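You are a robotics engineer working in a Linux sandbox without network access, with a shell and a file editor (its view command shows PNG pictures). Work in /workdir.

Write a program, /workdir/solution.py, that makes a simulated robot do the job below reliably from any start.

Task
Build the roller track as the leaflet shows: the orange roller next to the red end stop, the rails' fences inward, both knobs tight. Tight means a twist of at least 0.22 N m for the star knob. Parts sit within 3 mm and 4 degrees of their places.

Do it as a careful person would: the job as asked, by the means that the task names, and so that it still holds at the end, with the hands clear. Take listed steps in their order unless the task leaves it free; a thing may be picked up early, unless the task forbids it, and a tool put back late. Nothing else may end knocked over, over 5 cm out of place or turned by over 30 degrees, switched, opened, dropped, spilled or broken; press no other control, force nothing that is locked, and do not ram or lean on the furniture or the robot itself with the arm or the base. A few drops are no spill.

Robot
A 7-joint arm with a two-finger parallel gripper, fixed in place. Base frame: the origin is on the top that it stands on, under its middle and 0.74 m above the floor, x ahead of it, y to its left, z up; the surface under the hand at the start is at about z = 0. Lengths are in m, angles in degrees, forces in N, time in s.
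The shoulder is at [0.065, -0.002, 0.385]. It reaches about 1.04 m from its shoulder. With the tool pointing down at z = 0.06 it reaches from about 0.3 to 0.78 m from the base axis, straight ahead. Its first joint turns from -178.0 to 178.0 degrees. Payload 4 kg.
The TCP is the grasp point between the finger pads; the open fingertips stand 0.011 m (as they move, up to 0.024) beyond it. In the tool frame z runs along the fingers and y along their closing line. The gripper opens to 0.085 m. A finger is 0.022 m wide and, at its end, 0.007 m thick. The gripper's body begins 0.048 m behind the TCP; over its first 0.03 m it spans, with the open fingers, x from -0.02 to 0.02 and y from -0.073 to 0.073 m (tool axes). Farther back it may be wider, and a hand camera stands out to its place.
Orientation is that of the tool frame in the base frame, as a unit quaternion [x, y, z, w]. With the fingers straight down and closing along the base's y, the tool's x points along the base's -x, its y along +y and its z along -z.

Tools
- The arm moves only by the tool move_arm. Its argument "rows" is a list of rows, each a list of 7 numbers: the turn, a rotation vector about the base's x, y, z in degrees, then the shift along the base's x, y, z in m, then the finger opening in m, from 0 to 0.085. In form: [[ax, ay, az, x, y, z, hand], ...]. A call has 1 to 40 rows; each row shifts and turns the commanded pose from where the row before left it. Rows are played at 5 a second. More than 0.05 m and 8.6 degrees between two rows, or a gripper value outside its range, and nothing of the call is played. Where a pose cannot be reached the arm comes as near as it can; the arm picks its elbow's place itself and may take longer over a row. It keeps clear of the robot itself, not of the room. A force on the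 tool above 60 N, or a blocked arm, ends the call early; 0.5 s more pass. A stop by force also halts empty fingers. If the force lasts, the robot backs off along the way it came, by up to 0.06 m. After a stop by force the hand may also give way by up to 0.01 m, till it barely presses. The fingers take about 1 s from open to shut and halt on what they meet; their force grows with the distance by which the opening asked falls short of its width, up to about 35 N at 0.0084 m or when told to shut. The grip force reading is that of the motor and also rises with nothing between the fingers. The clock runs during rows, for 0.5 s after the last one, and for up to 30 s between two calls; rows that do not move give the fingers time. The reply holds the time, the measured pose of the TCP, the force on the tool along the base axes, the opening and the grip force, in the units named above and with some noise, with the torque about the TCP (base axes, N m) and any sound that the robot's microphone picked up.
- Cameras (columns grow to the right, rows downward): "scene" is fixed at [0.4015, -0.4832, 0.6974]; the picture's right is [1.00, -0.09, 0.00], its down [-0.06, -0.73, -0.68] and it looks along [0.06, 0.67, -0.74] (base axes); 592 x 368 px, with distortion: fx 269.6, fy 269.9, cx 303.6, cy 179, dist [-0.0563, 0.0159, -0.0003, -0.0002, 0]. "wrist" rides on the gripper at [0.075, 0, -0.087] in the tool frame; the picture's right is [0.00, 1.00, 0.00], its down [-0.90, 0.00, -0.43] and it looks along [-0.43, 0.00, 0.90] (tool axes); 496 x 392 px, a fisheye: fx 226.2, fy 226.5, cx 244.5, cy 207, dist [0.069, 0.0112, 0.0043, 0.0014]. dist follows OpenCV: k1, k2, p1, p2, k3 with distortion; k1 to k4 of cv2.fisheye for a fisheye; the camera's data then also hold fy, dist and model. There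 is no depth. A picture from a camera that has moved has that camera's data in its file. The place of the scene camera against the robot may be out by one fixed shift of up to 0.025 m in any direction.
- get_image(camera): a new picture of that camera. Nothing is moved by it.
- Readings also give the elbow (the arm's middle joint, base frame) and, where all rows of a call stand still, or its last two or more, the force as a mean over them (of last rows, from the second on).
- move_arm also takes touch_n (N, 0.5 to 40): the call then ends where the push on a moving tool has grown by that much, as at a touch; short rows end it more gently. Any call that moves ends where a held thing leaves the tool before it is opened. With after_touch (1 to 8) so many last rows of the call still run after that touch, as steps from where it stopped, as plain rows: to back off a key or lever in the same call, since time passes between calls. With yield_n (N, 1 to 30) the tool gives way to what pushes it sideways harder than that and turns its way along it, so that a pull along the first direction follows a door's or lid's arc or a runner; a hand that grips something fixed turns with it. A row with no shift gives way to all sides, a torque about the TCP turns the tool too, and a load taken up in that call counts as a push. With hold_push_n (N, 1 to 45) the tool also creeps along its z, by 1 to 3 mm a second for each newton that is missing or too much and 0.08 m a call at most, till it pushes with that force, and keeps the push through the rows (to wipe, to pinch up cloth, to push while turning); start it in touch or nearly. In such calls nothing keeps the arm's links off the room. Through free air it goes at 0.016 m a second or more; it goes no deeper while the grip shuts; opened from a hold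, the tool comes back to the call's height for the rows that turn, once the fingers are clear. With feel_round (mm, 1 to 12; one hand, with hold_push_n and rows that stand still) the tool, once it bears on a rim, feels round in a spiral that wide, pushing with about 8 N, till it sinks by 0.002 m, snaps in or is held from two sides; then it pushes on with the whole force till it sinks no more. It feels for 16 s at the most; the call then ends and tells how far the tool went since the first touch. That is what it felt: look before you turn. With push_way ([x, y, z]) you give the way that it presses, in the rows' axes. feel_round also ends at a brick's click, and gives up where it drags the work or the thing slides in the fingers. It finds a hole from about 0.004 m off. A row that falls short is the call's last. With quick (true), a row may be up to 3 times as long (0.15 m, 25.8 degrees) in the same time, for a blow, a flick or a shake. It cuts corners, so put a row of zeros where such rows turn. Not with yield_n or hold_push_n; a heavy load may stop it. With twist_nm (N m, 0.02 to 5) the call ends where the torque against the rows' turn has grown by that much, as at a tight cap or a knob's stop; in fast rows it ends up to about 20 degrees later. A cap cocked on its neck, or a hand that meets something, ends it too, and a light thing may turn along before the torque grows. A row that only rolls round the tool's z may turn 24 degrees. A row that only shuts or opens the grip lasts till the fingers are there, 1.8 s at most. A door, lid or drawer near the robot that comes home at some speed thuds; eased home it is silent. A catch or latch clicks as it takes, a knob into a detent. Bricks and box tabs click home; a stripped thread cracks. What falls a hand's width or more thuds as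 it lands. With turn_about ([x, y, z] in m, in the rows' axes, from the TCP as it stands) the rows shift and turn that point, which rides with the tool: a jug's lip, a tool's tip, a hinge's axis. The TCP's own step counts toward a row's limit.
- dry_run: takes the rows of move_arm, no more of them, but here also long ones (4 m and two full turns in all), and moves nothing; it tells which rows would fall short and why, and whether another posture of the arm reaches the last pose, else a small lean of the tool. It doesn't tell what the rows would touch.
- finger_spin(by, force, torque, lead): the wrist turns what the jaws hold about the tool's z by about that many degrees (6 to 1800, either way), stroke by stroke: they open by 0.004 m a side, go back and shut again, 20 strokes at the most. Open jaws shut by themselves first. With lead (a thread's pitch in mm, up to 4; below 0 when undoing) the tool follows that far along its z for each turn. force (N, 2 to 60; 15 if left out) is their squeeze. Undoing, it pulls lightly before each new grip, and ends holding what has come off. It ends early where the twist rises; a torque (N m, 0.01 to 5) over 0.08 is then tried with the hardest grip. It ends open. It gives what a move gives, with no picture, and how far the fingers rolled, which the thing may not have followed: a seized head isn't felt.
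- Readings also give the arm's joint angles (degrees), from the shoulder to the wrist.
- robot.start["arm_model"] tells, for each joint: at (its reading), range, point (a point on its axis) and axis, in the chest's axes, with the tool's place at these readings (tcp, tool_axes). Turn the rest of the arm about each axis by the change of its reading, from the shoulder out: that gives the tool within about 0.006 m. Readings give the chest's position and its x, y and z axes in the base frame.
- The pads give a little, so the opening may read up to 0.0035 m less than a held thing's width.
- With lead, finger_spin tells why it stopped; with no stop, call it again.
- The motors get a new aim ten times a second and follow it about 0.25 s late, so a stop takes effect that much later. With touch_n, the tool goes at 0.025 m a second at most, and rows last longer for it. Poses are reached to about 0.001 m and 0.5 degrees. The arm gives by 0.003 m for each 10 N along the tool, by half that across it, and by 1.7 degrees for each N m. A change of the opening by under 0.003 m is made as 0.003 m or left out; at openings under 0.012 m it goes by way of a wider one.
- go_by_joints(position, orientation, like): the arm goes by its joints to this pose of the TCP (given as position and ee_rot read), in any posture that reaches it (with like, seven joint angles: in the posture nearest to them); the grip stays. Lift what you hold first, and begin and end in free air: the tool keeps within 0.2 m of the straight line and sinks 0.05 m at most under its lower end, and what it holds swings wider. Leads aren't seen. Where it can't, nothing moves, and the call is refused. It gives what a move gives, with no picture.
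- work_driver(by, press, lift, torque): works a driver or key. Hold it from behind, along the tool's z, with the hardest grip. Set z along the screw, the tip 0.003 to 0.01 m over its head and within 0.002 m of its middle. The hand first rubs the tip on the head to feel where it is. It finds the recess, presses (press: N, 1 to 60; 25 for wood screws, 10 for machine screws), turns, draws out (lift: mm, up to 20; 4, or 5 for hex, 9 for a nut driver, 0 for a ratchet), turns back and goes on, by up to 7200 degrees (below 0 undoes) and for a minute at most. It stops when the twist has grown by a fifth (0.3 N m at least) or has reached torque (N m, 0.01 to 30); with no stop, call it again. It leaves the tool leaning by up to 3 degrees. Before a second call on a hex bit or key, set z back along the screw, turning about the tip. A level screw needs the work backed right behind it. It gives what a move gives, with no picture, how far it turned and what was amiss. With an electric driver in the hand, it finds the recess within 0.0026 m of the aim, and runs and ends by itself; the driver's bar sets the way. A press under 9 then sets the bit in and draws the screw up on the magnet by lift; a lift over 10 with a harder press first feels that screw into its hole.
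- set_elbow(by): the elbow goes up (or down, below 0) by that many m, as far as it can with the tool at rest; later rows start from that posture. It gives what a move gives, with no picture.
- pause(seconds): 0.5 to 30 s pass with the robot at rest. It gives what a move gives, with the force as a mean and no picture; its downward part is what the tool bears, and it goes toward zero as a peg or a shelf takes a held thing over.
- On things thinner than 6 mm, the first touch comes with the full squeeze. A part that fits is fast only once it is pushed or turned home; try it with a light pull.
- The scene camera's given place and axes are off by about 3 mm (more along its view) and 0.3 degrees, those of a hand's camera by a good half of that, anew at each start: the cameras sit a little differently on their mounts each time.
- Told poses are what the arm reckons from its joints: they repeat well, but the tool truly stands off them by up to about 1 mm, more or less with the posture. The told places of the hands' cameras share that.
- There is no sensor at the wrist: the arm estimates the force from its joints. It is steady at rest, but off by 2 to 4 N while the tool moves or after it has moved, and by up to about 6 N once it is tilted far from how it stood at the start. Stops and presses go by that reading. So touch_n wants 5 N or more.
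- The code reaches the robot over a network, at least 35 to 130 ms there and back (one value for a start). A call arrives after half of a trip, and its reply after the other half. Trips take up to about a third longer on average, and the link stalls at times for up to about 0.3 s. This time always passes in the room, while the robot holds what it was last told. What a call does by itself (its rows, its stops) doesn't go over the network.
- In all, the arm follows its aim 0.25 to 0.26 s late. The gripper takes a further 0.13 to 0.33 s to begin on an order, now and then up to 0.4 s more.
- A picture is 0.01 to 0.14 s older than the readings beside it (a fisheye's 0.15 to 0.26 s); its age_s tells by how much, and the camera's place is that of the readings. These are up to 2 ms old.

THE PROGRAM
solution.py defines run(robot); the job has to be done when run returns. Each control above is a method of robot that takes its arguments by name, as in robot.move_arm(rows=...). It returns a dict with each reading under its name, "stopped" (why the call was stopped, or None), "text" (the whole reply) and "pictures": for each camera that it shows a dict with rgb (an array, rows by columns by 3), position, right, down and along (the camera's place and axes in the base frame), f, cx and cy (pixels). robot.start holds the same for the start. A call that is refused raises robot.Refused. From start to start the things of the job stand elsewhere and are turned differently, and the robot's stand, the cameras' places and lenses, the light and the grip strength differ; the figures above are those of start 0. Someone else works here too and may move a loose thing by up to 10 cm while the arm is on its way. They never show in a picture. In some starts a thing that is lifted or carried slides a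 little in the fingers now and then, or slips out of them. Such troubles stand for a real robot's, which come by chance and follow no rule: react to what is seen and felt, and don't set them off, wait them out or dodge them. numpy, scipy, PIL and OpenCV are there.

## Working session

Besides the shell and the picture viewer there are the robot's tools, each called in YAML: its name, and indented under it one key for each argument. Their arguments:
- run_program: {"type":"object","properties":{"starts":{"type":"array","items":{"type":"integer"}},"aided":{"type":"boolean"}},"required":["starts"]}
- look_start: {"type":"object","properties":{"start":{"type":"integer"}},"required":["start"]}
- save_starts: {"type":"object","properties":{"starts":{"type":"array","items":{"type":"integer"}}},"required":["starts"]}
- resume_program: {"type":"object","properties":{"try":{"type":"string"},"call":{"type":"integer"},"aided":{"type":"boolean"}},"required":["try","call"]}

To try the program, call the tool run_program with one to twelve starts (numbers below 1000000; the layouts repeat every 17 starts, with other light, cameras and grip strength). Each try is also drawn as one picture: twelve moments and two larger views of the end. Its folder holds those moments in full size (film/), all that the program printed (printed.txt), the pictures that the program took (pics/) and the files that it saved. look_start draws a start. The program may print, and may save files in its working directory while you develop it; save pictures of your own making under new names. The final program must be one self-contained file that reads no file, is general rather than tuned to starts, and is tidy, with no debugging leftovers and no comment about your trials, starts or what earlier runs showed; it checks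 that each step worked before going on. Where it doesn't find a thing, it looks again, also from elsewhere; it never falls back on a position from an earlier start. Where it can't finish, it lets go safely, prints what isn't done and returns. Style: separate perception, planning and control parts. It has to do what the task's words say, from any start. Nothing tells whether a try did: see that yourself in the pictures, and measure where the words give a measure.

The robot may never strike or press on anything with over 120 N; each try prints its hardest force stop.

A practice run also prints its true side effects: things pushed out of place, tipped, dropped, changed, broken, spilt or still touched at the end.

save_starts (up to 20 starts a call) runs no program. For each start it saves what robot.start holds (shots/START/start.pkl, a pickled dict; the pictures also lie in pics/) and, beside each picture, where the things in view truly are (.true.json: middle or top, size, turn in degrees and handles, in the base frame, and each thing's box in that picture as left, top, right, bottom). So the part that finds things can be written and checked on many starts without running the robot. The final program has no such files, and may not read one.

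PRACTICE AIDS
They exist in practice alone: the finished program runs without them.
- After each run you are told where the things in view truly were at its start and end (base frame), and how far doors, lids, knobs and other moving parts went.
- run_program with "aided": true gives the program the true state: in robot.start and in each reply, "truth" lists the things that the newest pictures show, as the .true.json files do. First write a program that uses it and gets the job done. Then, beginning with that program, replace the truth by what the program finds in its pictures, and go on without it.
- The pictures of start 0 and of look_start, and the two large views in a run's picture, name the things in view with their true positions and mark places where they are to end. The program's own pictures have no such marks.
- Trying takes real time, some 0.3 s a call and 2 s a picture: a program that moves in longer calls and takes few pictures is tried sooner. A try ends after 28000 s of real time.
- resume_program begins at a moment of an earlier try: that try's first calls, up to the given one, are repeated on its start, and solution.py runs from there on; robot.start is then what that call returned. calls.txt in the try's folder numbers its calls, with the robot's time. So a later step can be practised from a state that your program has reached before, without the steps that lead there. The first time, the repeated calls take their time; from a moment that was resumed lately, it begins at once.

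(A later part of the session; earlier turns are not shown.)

run_program:
  starts: [17,18,19,20,24,25,26,27,29,30,31,33]
  aided: true

```text
start 17: the program ran to its end; ended at 707 s after 328 calls; force stops 0; side effects: none; picture: runs/029_start17/film.png
truly, at the start (base frame, m): steel roller middle [0.33, 0.637, 0.019], turned -90.0 degrees; steel roller middle [0.33, 0.413, 0.019], turned -90.0 degrees; steel roller middle [0.33, 0.525, 0.019], turned -90.0 degrees; steel roller middle [0.33, 0.469, 0.019], turned -90.0 degrees; brake roller middle [0.33, 0.581, 0.019], turned -90.0 degrees; guide rail middle [0.282, -0.014, 0.013], turned -3.0 degrees; guide rail middle [0.39, -0.123, 0.013], turned 0.0 degrees; star knob middle [0.414, -0.284, 0.02], turned 42.0 degrees; star knob middle [0.331, -0.224, 0.02], turned -117.0 degrees; leaflet middle [0.636, 0.245, 0.133], turned -86.0 degrees; track frame middle [0.33, 0.2, 0.039], turned -90.0 degrees
truly, at the end (base frame, m): steel roller middle [0.331, 0.208, 0.038], turned -90.0 degrees; steel roller middle [0.331, 0.319, 0.038], turned -90.0 degrees; steel roller middle [0.331, 0.151, 0.038], turned -90.0 degrees; steel roller middle [0.33, 0.264, 0.038], turned -90.0 degrees; brake roller middle [0.331, 0.096, 0.038], turned -90.0 degrees; guide rail middle [0.429, 0.2, 0.059], turned -90.0 degrees; guide rail middle [0.231, 0.201, 0.059], turned 90.0 degrees; star knob middle [0.227, 0.2, 0.076], turned 80.0 degrees; star knob middle [0.283, 0.173, 0.05], turned 165.0 degrees; track frame middle [0.33, 0.2, 0.039], turned -90.0 degrees; leaflet middle [0.636, 0.245, 0.133], turned -86.0 degrees
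DROP rail 4 of 20
Setback: the rail slipped out of the fingers
DROP knob 22 of 25
Setback: the knob slipped out of the fingers
Setback: the hand can't get at the knob
Not done: left knob not fitted

start 18: the program ran to its end; ended at 761 s after 372 calls; force stops 0; side effects: none; picture: runs/029_start18/film.png
truly, at the start (base frame, m): steel roller middle [0.28, 0.587, 0.019], turned -90.0 degrees; steel roller middle [0.28, 0.363, 0.019], turned -90.0 degrees; steel roller middle [0.28, 0.475, 0.019], turned -90.0 degrees; steel roller middle [0.28, 0.419, 0.019], turned -90.0 degrees; brake roller middle [0.28, 0.531, 0.019], turned -90.0 degrees; guide rail middle [0.298, -0.07, 0.013], turned 2.0 degrees; guide rail middle [0.3, -0.156, 0.013], turned -1.0 degrees; star knob middle [0.26, -0.322, 0.02], turned 6.0 degrees; star knob middle [0.531, -0.177, 0.02], turned 26.0 degrees; track frame middle [0.28, 0.15, 0.039], turned -90.0 degrees; leaflet middle [0.528, 0.236, 0.133], turned -88.0 degrees
truly, at the end (base frame, m): steel roller middle [0.28, 0.157, 0.038], turned -90.0 degrees; steel roller middle [0.28, 0.269, 0.038], turned -90.0 degrees; steel roller middle [0.279, 0.102, 0.038], turned -90.0 degrees; steel roller middle [0.279, 0.213, 0.038], turned -90.0 degrees; brake roller middle [0.28, 0.047, 0.038], turned -90.0 degrees; guide rail middle [0.379, 0.149, 0.059], turned -90.0 degrees; guide rail middle [0.182, 0.15, 0.059], turned 90.0 degrees; star knob middle [0.383, 0.15, 0.076], turned -65.0 degrees; star knob middle [0.177, 0.15, 0.076], turned 82.0 degrees; leaflet middle [0.528, 0.236, 0.133], turned -88.0 degrees; track frame middle [0.28, 0.15, 0.039], turned -90.0 degrees
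DROP rail 16 of 22
Setback: the rail slipped out of the fingers
DROP knob 6 of 23
Setback: the knob slipped out of the fingers
The roller track is built.

start 19: the program ran to its end; ended at 491 s after 269 calls; force stops 0; side effects: none; picture: runs/029_start19/film.png
truly, at the start (base frame, m): steel roller middle [0.28, 0.687, 0.019], turned -90.0 degrees; steel roller middle [0.28, 0.463, 0.019], turned -90.0 degrees; steel roller middle [0.28, 0.575, 0.019], turned -90.0 degrees; steel roller middle [0.28, 0.519, 0.019], turned -90.0 degrees; brake roller middle [0.28, 0.631, 0.019], turned -90.0 degrees; guide rail middle [0.372, 0.046, 0.013], turned -3.0 degrees; guide rail middle [0.298, -0.024, 0.013], turned 1.0 degrees; star knob middle [0.274, -0.17, 0.02], turned -96.0 degrees; star knob middle [0.468, -0.126, 0.02], turned -19.0 degrees; track frame middle [0.28, 0.25, 0.039], turned -90.0 degrees; leaflet middle [0.582, 0.389, 0.133], turned -80.0 degrees
truly, at the end (base frame, m): steel roller middle [0.28, 0.258, 0.038], turned -90.0 degrees; steel roller middle [0.281, 0.369, 0.038], turned -90.0 degrees; steel roller middle [0.28, 0.201, 0.038], turned -90.0 degrees; steel roller middle [0.281, 0.313, 0.038], turned -90.0 degrees; brake roller middle [0.28, 0.146, 0.038], turned -90.0 degrees; guide rail middle [0.182, 0.249, 0.059], turned 90.0 degrees; guide rail middle [0.38, 0.25, 0.059], turned -90.0 degrees; star knob middle [0.177, 0.25, 0.076], turned -25.0 degrees; star knob middle [0.383, 0.25, 0.076], turned 8.0 degrees; track frame middle [0.28, 0.25, 0.039], turned -90.0 degrees; leaflet middle [0.582, 0.389, 0.133], turned -80.0 degrees
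DROP rail 1 of 23
Setback: the rail slipped out of the fingers
DROP knob 7 of 28
Setback: the knob slipped out of the fingers
The roller track is built.

start 20: the program ran to its end; ended at 506 s after 274 calls; force stops 0; side effects: none; picture: runs/029_start20/film.png
truly, at the start (base frame, m): steel roller middle [0.33, 0.637, 0.019], turned -90.0 degrees; steel roller middle [0.33, 0.413, 0.019], turned -90.0 degrees; steel roller middle [0.33, 0.525, 0.019], turned -90.0 degrees; steel roller middle [0.33, 0.469, 0.019], turned -90.0 degrees; brake roller middle [0.33, 0.581, 0.019], turned -90.0 degrees; guide rail middle [0.374, 0.005, 0.013], turned 3.0 degrees; guide rail middle [0.281, -0.093, 0.013], turned -8.0 degrees; star knob middle [0.145, -0.219, 0.02], turned -29.0 degrees; star knob middle [0.328, -0.179, 0.02], turned -169.0 degrees
truly, at the end (base frame, m): steel roller middle [0.331, 0.151, 0.038], turned -90.0 degrees; steel roller middle [0.331, 0.319, 0.038], turned -90.0 degrees; steel roller middle [0.33, 0.207, 0.038], turned -90.0 degrees; steel roller middle [0.33, 0.263, 0.038], turned -90.0 degrees; brake roller middle [0.33, 0.097, 0.038], turned -90.0 degrees; guide rail middle [0.232, 0.201, 0.059], turned 90.0 degrees; guide rail middle [0.43, 0.2, 0.059], turned -90.0 degrees; star knob middle [0.227, 0.2, 0.076], turned 80.0 degrees; star knob middle [0.433, 0.2, 0.076], turned 178.0 degrees; track frame middle [0.33, 0.2, 0.039], turned -90.0 degrees; leaflet middle [0.623, 0.285, 0.133], turned -87.0 degrees
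Setback: the knob is not where it was seen
Setback: the knob slipped out of the fingers
The roller track is built.

start 24: the program ran to its end; ended at 597 s after 314 calls; force stops 0; side effects: none; picture: runs/029_start24/film.png
truly, at the start (base frame, m): steel roller middle [0.33, 0.537, 0.019], turned -90.0 degrees; steel roller middle [0.33, 0.313, 0.019], turned -90.0 degrees; steel roller middle [0.33, 0.425, 0.019], turned -90.0 degrees; steel roller middle [0.33, 0.369, 0.019], turned -90.0 degrees; brake roller middle [0.33, 0.481, 0.019], turned -90.0 degrees; guide rail middle [0.322, -0.114, 0.013], turned 7.0 degrees; guide rail middle [0.377, -0.223, 0.013], turned 17.0 degrees; star knob middle [0.189, -0.304, 0.02], turned -11.0 degrees; star knob middle [0.315, -0.33, 0.02], turned -94.0 degrees; leaflet middle [0.62, 0.179, 0.133], turned -79.0 degrees; track frame middle [0.33, 0.1, 0.039], turned -90.0 degrees
truly, at the end (base frame, m): steel roller middle [0.33, 0.107, 0.038], turned -90.0 degrees; steel roller middle [0.329, 0.219, 0.038], turned -90.0 degrees; steel roller middle [0.331, 0.052, 0.038], turned -90.0 degrees; steel roller middle [0.33, 0.164, 0.038], turned -90.0 degrees; brake roller middle [0.33, -0.004, 0.038], turned -90.0 degrees; guide rail middle [0.429, 0.101, 0.059], turned -90.0 degrees; guide rail middle [0.231, 0.099, 0.059], turned 90.0 degrees; star knob middle [0.433, 0.1, 0.076], turned 45.0 degrees; star knob middle [0.227, 0.1, 0.076], turned 0.0 degrees; track frame middle [0.33, 0.1, 0.039], turned -90.0 degrees; leaflet middle [0.62, 0.179, 0.133], turned -79.0 degrees
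DROP rail 10 of 19
Setback: the rail slipped out of the fingers
DROP knob 9 of 24
Setback: the knob slipped out of the fingers
Setback: the knob slipped out of the fingers
The roller track is built.

start 25: the program ran to its end; ended at 783 s after 395 calls; force stops 0; side effects: none; picture: runs/029_start25/film.png
truly, at the start (base frame, m): steel roller middle [0.33, 0.737, 0.019], turned -90.0 degrees; steel roller middle [0.33, 0.513, 0.019], turned -90.0 degrees; steel roller middle [0.33, 0.625, 0.019], turned -90.0 degrees; steel roller middle [0.33, 0.569, 0.019], turned -90.0 degrees; brake roller middle [0.33, 0.681, 0.019], turned -90.0 degrees; guide rail middle [0.333, 0.096, 0.013], turned -5.0 degrees; guide rail middle [0.294, -0.033, 0.013], turned 3.0 degrees; star knob middle [0.256, -0.191, 0.02], turned -147.0 degrees; star knob middle [0.393, -0.116, 0.02], turned 37.0 degrees; leaflet middle [0.595, 0.246, 0.133], turned -92.0 degrees; track frame middle [0.33, 0.3, 0.039], turned -90.0 degrees
truly, at the end (base frame, m): steel roller middle [0.331, 0.308, 0.038], turned -90.0 degrees; steel roller middle [0.33, 0.42, 0.038], turned -90.0 degrees; steel roller middle [0.33, 0.252, 0.038], turned -90.0 degrees; steel roller middle [0.33, 0.364, 0.038], turned -90.0 degrees; brake roller middle [0.33, 0.197, 0.038], turned -90.0 degrees; guide rail middle [0.231, 0.3, 0.059], turned 90.0 degrees; guide rail middle [0.429, 0.301, 0.059], turned -90.0 degrees; star knob middle [0.227, 0.3, 0.076], turned -89.0 degrees; star knob middle [0.433, 0.3, 0.076], turned 9.0 degrees; leaflet middle [0.595, 0.246, 0.133], turned -92.0 degrees; track frame middle [0.33, 0.3, 0.039], turned -90.0 degrees
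DROP knob 21 of 22
Setback: the knob slipped out of the fingers
Setback: the fingers did not shut on the knob
The roller track is built.

start 26: the program ran to its end; ended at 1098 s after 455 calls; force stops 0; side effects: none; picture: runs/029_start26/film.png
truly, at the start (base frame, m): steel roller middle [0.33, 0.587, 0.019], turned -90.0 degrees; steel roller middle [0.33, 0.363, 0.019], turned -90.0 degrees; steel roller middle [0.33, 0.475, 0.019], turned -90.0 degrees; steel roller middle [0.33, 0.419, 0.019], turned -90.0 degrees; brake roller middle [0.33, 0.531, 0.019], turned -90.0 degrees; guide rail middle [0.299, -0.07, 0.013], turned 10.0 degrees; guide rail middle [0.393, -0.187, 0.013], turned -14.0 degrees; star knob middle [0.153, -0.342, 0.02], turned 101.0 degrees; star knob middle [0.36, -0.35, 0.02], turned 175.0 degrees; leaflet middle [0.649, 0.141, 0.133], turned -82.0 degrees; track frame middle [0.33, 0.15, 0.039], turned -90.0 degrees
truly, at the end (base frame, m): steel roller middle [0.331, 0.158, 0.038], turned -90.0 degrees; steel roller middle [0.331, 0.27, 0.038], turned -90.0 degrees; steel roller middle [0.331, 0.102, 0.038], turned -90.0 degrees; steel roller middle [0.33, 0.215, 0.038], turned -90.0 degrees; brake roller middle [0.331, 0.047, 0.038], turned -90.0 degrees; guide rail middle [0.231, 0.151, 0.059], turned 90.0 degrees; guide rail middle [0.429, 0.15, 0.059], turned -90.0 degrees; star knob middle [0.433, 0.15, 0.076], turned 172.0 degrees; star knob middle [0.227, 0.15, 0.076], turned -108.0 degrees; track frame middle [0.33, 0.15, 0.039], turned -90.0 degrees; leaflet middle [0.649, 0.141, 0.133], turned -82.0 degrees
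DROP rail 12 of 22
Setback: the rail slipped out of the fingers
DROP knob 3 of 27
Setback: the knob slipped out of the fingers
The roller track is built.

start 27: the program ran to its end; ended at 567 s after 301 calls; force stops 0; side effects: none; picture: runs/029_start27/film.png
truly, at the start (base frame, m): steel roller middle [0.33, 0.637, 0.019], turned -90.0 degrees; steel roller middle [0.33, 0.413, 0.019], turned -90.0 degrees; steel roller middle [0.33, 0.525, 0.019], turned -90.0 degrees; steel roller middle [0.33, 0.469, 0.019], turned -90.0 degrees; brake roller middle [0.33, 0.581, 0.019], turned -90.0 degrees; guide rail middle [0.276, -0.036, 0.013], turned -1.0 degrees; guide rail middle [0.349, -0.099, 0.013], turned -2.0 degrees; star knob middle [0.282, -0.17, 0.02], turned -129.0 degrees; star knob middle [0.525, -0.213, 0.02], turned -48.0 degrees; leaflet middle [0.628, 0.257, 0.133], turned -96.0 degrees; track frame middle [0.33, 0.2, 0.039], turned -90.0 degrees
truly, at the end (base frame, m): steel roller middle [0.33, 0.207, 0.038], turned -90.0 degrees; steel roller middle [0.33, 0.321, 0.038], turned -90.0 degrees; steel roller middle [0.33, 0.153, 0.038], turned -90.0 degrees; steel roller middle [0.331, 0.264, 0.038], turned -90.0 degrees; brake roller middle [0.329, 0.096, 0.038], turned -90.0 degrees; guide rail middle [0.43, 0.199, 0.059], turned -90.0 degrees; guide rail middle [0.231, 0.201, 0.059], turned 90.0 degrees; star knob middle [0.433, 0.2, 0.076], turned -62.0 degrees; star knob middle [0.227, 0.2, 0.076], turned 20.0 degrees; track frame middle [0.33, 0.2, 0.039], turned -90.0 degrees; leaflet middle [0.628, 0.257, 0.133], turned -96.0 degrees
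DROP rail 1 of 21
Setback: the rail slipped out of the fingers
DROP knob 10 of 24
Setback: the knob slipped out of the fingers
Setback: the knob is not where it was seen
The roller track is built.

start 29: the program ran to its end; ended at 658 s after 342 calls; force stops 0; side effects: none; picture: runs/029_start29/film.png
truly, at the start (base frame, m): steel roller middle [0.28, 0.587, 0.019], turned -90.0 degrees; steel roller middle [0.28, 0.363, 0.019], turned -90.0 degrees; steel roller middle [0.28, 0.475, 0.019], turned -90.0 degrees; steel roller middle [0.28, 0.419, 0.019], turned -90.0 degrees; brake roller middle [0.28, 0.531, 0.019], turned -90.0 degrees; guide rail middle [0.23, -0.099, 0.013], turned 1.0 degrees; guide rail middle [0.27, -0.165, 0.013], turned 3.0 degrees; star knob middle [0.229, -0.311, 0.02], turned 85.0 degrees; star knob middle [0.434, -0.236, 0.02], turned 19.0 degrees; track frame middle [0.28, 0.15, 0.039], turned -90.0 degrees
truly, at the end (base frame, m): steel roller middle [0.28, 0.159, 0.038], turned -90.0 degrees; steel roller middle [0.28, 0.271, 0.038], turned -90.0 degrees; steel roller middle [0.28, 0.101, 0.038], turned -90.0 degrees; steel roller middle [0.279, 0.214, 0.038], turned -90.0 degrees; brake roller middle [0.281, 0.046, 0.038], turned -90.0 degrees; guide rail middle [0.181, 0.15, 0.059], turned 90.0 degrees; guide rail middle [0.379, 0.15, 0.059], turned -90.0 degrees; star knob middle [0.177, 0.15, 0.076], turned 142.0 degrees; star knob middle [0.383, 0.15, 0.076], turned 115.0 degrees; track frame middle [0.28, 0.15, 0.039], turned -90.0 degrees; leaflet middle [0.566, 0.209, 0.133], turned -73.0 degrees
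DROP rail 10 of 20
Setback: the rail slipped out of the fingers
Setback: the rail slipped out of the fingers
DROP knob 17 of 17
Setback: the knob slipped out of the fingers
The roller track is built.

start 30: the program ran to its end; ended at 766 s after 376 calls; force stops 0; side effects: none; picture: runs/029_start30/film.png
truly, at the start (base frame, m): steel roller middle [0.33, 0.637, 0.019], turned -90.0 degrees; steel roller middle [0.33, 0.413, 0.019], turned -90.0 degrees; steel roller middle [0.33, 0.525, 0.019], turned -90.0 degrees; steel roller middle [0.33, 0.469, 0.019], turned -90.0 degrees; brake roller middle [0.33, 0.581, 0.019], turned -90.0 degrees; guide rail middle [0.293, 0.003, 0.013], turned -3.0 degrees; guide rail middle [0.26, -0.117, 0.013], turned -13.0 degrees; star knob middle [0.249, -0.235, 0.02], turned 174.0 degrees; star knob middle [0.312, -0.22, 0.02], turned 110.0 degrees; leaflet middle [0.581, 0.273, 0.133], turned -95.0 degrees; track frame middle [0.33, 0.2, 0.039], turned -90.0 degrees
truly, at the end (base frame, m): steel roller middle [0.331, 0.208, 0.038], turned -90.0 degrees; steel roller middle [0.33, 0.321, 0.038], turned -90.0 degrees; steel roller middle [0.33, 0.151, 0.038], turned -90.0 degrees; steel roller middle [0.33, 0.265, 0.038], turned -90.0 degrees; brake roller middle [0.33, 0.096, 0.038], turned -90.0 degrees; guide rail middle [0.429, 0.2, 0.059], turned -90.0 degrees; guide rail middle [0.231, 0.201, 0.059], turned 90.0 degrees; star knob middle [0.227, 0.2, 0.076], turned -160.0 degrees; star knob middle [0.433, 0.2, 0.076], turned 179.0 degrees; leaflet middle [0.581, 0.273, 0.133], turned -95.0 degrees; track frame middle [0.33, 0.2, 0.039], turned -90.0 degrees
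DROP rail 9 of 20
Setback: the rail slipped out of the fingers
DROP knob 19 of 28
Setback: the knob slipped out of the fingers
Setback: the knob is not where it was seen
The roller track is built.

start 31: the program ran to its end; ended at 330 s after 177 calls; force stops 0; side effects: none; picture: runs/029_start31/film.png
truly, at the start (base frame, m): steel roller middle [0.33, 0.737, 0.019], turned -90.0 degrees; steel roller middle [0.33, 0.513, 0.019], turned -90.0 degrees; steel roller middle [0.33, 0.625, 0.019], turned -90.0 degrees; steel roller middle [0.33, 0.569, 0.019], turned -90.0 degrees; brake roller middle [0.33, 0.681, 0.019], turned -90.0 degrees; guide rail middle [0.29, 0.108, 0.013], turned 2.0 degrees; guide rail middle [0.424, -0.028, 0.013], turned -27.0 degrees; star knob middle [0.288, -0.17, 0.02], turned -59.0 degrees; star knob middle [0.423, -0.155, 0.02], turned -138.0 degrees; track frame middle [0.33, 0.3, 0.039], turned -90.0 degrees; leaflet middle [0.635, 0.377, 0.133], turned -85.0 degrees
truly, at the end (base frame, m): steel roller middle [0.331, 0.308, 0.038], turned 90.0 degrees; steel roller middle [0.33, 0.42, 0.038], turned -90.0 degrees; steel roller middle [0.33, 0.252, 0.038], turned -90.0 degrees; steel roller middle [0.331, 0.364, 0.038], turned -90.0 degrees; brake roller middle [0.33, 0.196, 0.038], turned -90.0 degrees; guide rail middle [0.231, 0.301, 0.059], turned 90.0 degrees; guide rail middle [0.418, -0.003, 0.002], turned -16.0 degrees; star knob middle [0.288, -0.17, 0.02], turned -59.0 degrees; star knob middle [0.423, -0.155, 0.02], turned -138.0 degrees; track frame middle [0.33, 0.3, 0.039], turned -90.0 degrees; leaflet middle [0.635, 0.377, 0.133], turned -85.0 degrees
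DROP rail 3 of 17
Setback: the rail slipped out of the fingers
Setback: the hand can't get at the rail
Not done: left rail not fitted, right knob not fitted, left knob not fitted

start 33: the program ran to its end; ended at 252 s after 155 calls; force stops 0; side effects: none; picture: runs/029_start33/film.png
truly, at the start (base frame, m): steel roller middle [0.33, 0.587, 0.019], turned -90.0 degrees; steel roller middle [0.33, 0.363, 0.019], turned -90.0 degrees; steel roller middle [0.33, 0.475, 0.019], turned -90.0 degrees; steel roller middle [0.33, 0.419, 0.019], turned -90.0 degrees; brake roller middle [0.33, 0.531, 0.019], turned -90.0 degrees; guide rail middle [0.275, -0.077, 0.013], turned -175.0 degrees; guide rail middle [0.32, -0.148, 0.013], turned -3.0 degrees; star knob middle [0.231, -0.304, 0.02], turned 112.0 degrees; star knob middle [0.436, -0.244, 0.02], turned 29.0 degrees; leaflet middle [0.626, 0.1, 0.133], turned -96.0 degrees; track frame middle [0.33, 0.15, 0.039], turned -90.0 degrees
truly, at the end (base frame, m): steel roller middle [0.33, 0.158, 0.038], turned -90.0 degrees; steel roller middle [0.33, 0.269, 0.038], turned -90.0 degrees; steel roller middle [0.33, 0.102, 0.038], turned -90.0 degrees; steel roller middle [0.33, 0.214, 0.038], turned -90.0 degrees; brake roller middle [0.331, 0.046, 0.038], turned -90.0 degrees; guide rail middle [0.349, -0.058, 0.013], turned -176.0 degrees; guide rail middle [0.231, 0.15, 0.059], turned 90.0 degrees; star knob middle [0.231, -0.304, 0.02], turned 112.0 degrees; star knob middle [0.436, -0.244, 0.02], turned 29.0 degrees
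Setback: the rail is not where it was seen
Setback: the hand can't get at the rail
Not done: left rail not fitted, right knob not fitted, left knob not fitted
```

```bash
cd /workdir && ls && wc -l src/*.py && grep -n "HUNT\|RIGHT\|PRINT\|stock" runs/029_start33/trace.txt | head -50; ls runs/029_start33
```

```text
__pycache__
dev
m1.png
m2.png
m3.png
m4.png
old
pics
runs
shots
solution.py
src
start0
  439 src/1_models.py
  560 src/2_perception.py
  339 src/3_planning.py
  241 src/4_control.py
  385 src/5_job.py
 1964 total
11:    stock 11.6s [('leaflet', 0.53, 0.11, 0.0, -6), ('orange roller', 0.331, 0.53, 0.02, -179), ('rail', 0.32, -0.145, 0.0, -2), ('rail', 0.275, -0.082, 0.0, -175), ('knob', 0.23, -0.304, 0.0, -8), ('knob', 0.436, -0.245, 0.0, 29), ('steel roller', 0.33, 0.419, 0.019, 0), ('steel roller', 0.33, 0.587, 0.018, 0), ('steel roller', 0.331, 0.363, 0.019, 0), ('steel roller', 0.33, 0.475, 0.019, 0), ('frame', 0.33, 0.149, 0.0, -90)] lacks {}
156:PRINT Setback: the rail is not where it was seen
168:    stock 10.9s [('leaflet', 0.531, 0.11, 0.0, -6), ('rack', 0.331, 0.362, 0.019, 0), ('rack', 0.33, 0.418, 0.019, 0), ('rack', 0.33, 0.586, 0.019, 0), ('rack', 0.33, 0.474, 0.019, 0), ('rack', 0.33, 0.53, 0.019, -180), ('rail', 0.35, -0.063, 0.0, -176), ('knob', 0.23, -0.305, 0.0, 52), ('knob', 0.435, -0.245, 0.0, 30), ('frame', 0.331, 0.149, 0.001, -90), ('steel roller', 0.331, 0.269, 0.039, 0), ('steel roller', 0.331, 0.213, 0.039, 0), ('steel roller', 0.331, 0.157, 0.039, 0), ('steel roller', 0.331, 0.101, 0.039, 0), ('orange roller', 0.331, 0.045, 0.039, 0), ('rail', 0.229, 0.149, 0.047, 90)] lacks {}
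169:    RIGHT 0s [349. -60.  13.] tilt 0 z [ 0. -0.  1.] x [-1.   -0.06  0.  ]
170:PRINT Setback: the hand can't get at the rail
173:PRINT Not done: left rail not fitted, right knob not fitted, left knob not fitted
calls.txt
film
film.png
pics
printed.txt
solution.py
trace.pkl
trace.txt
```

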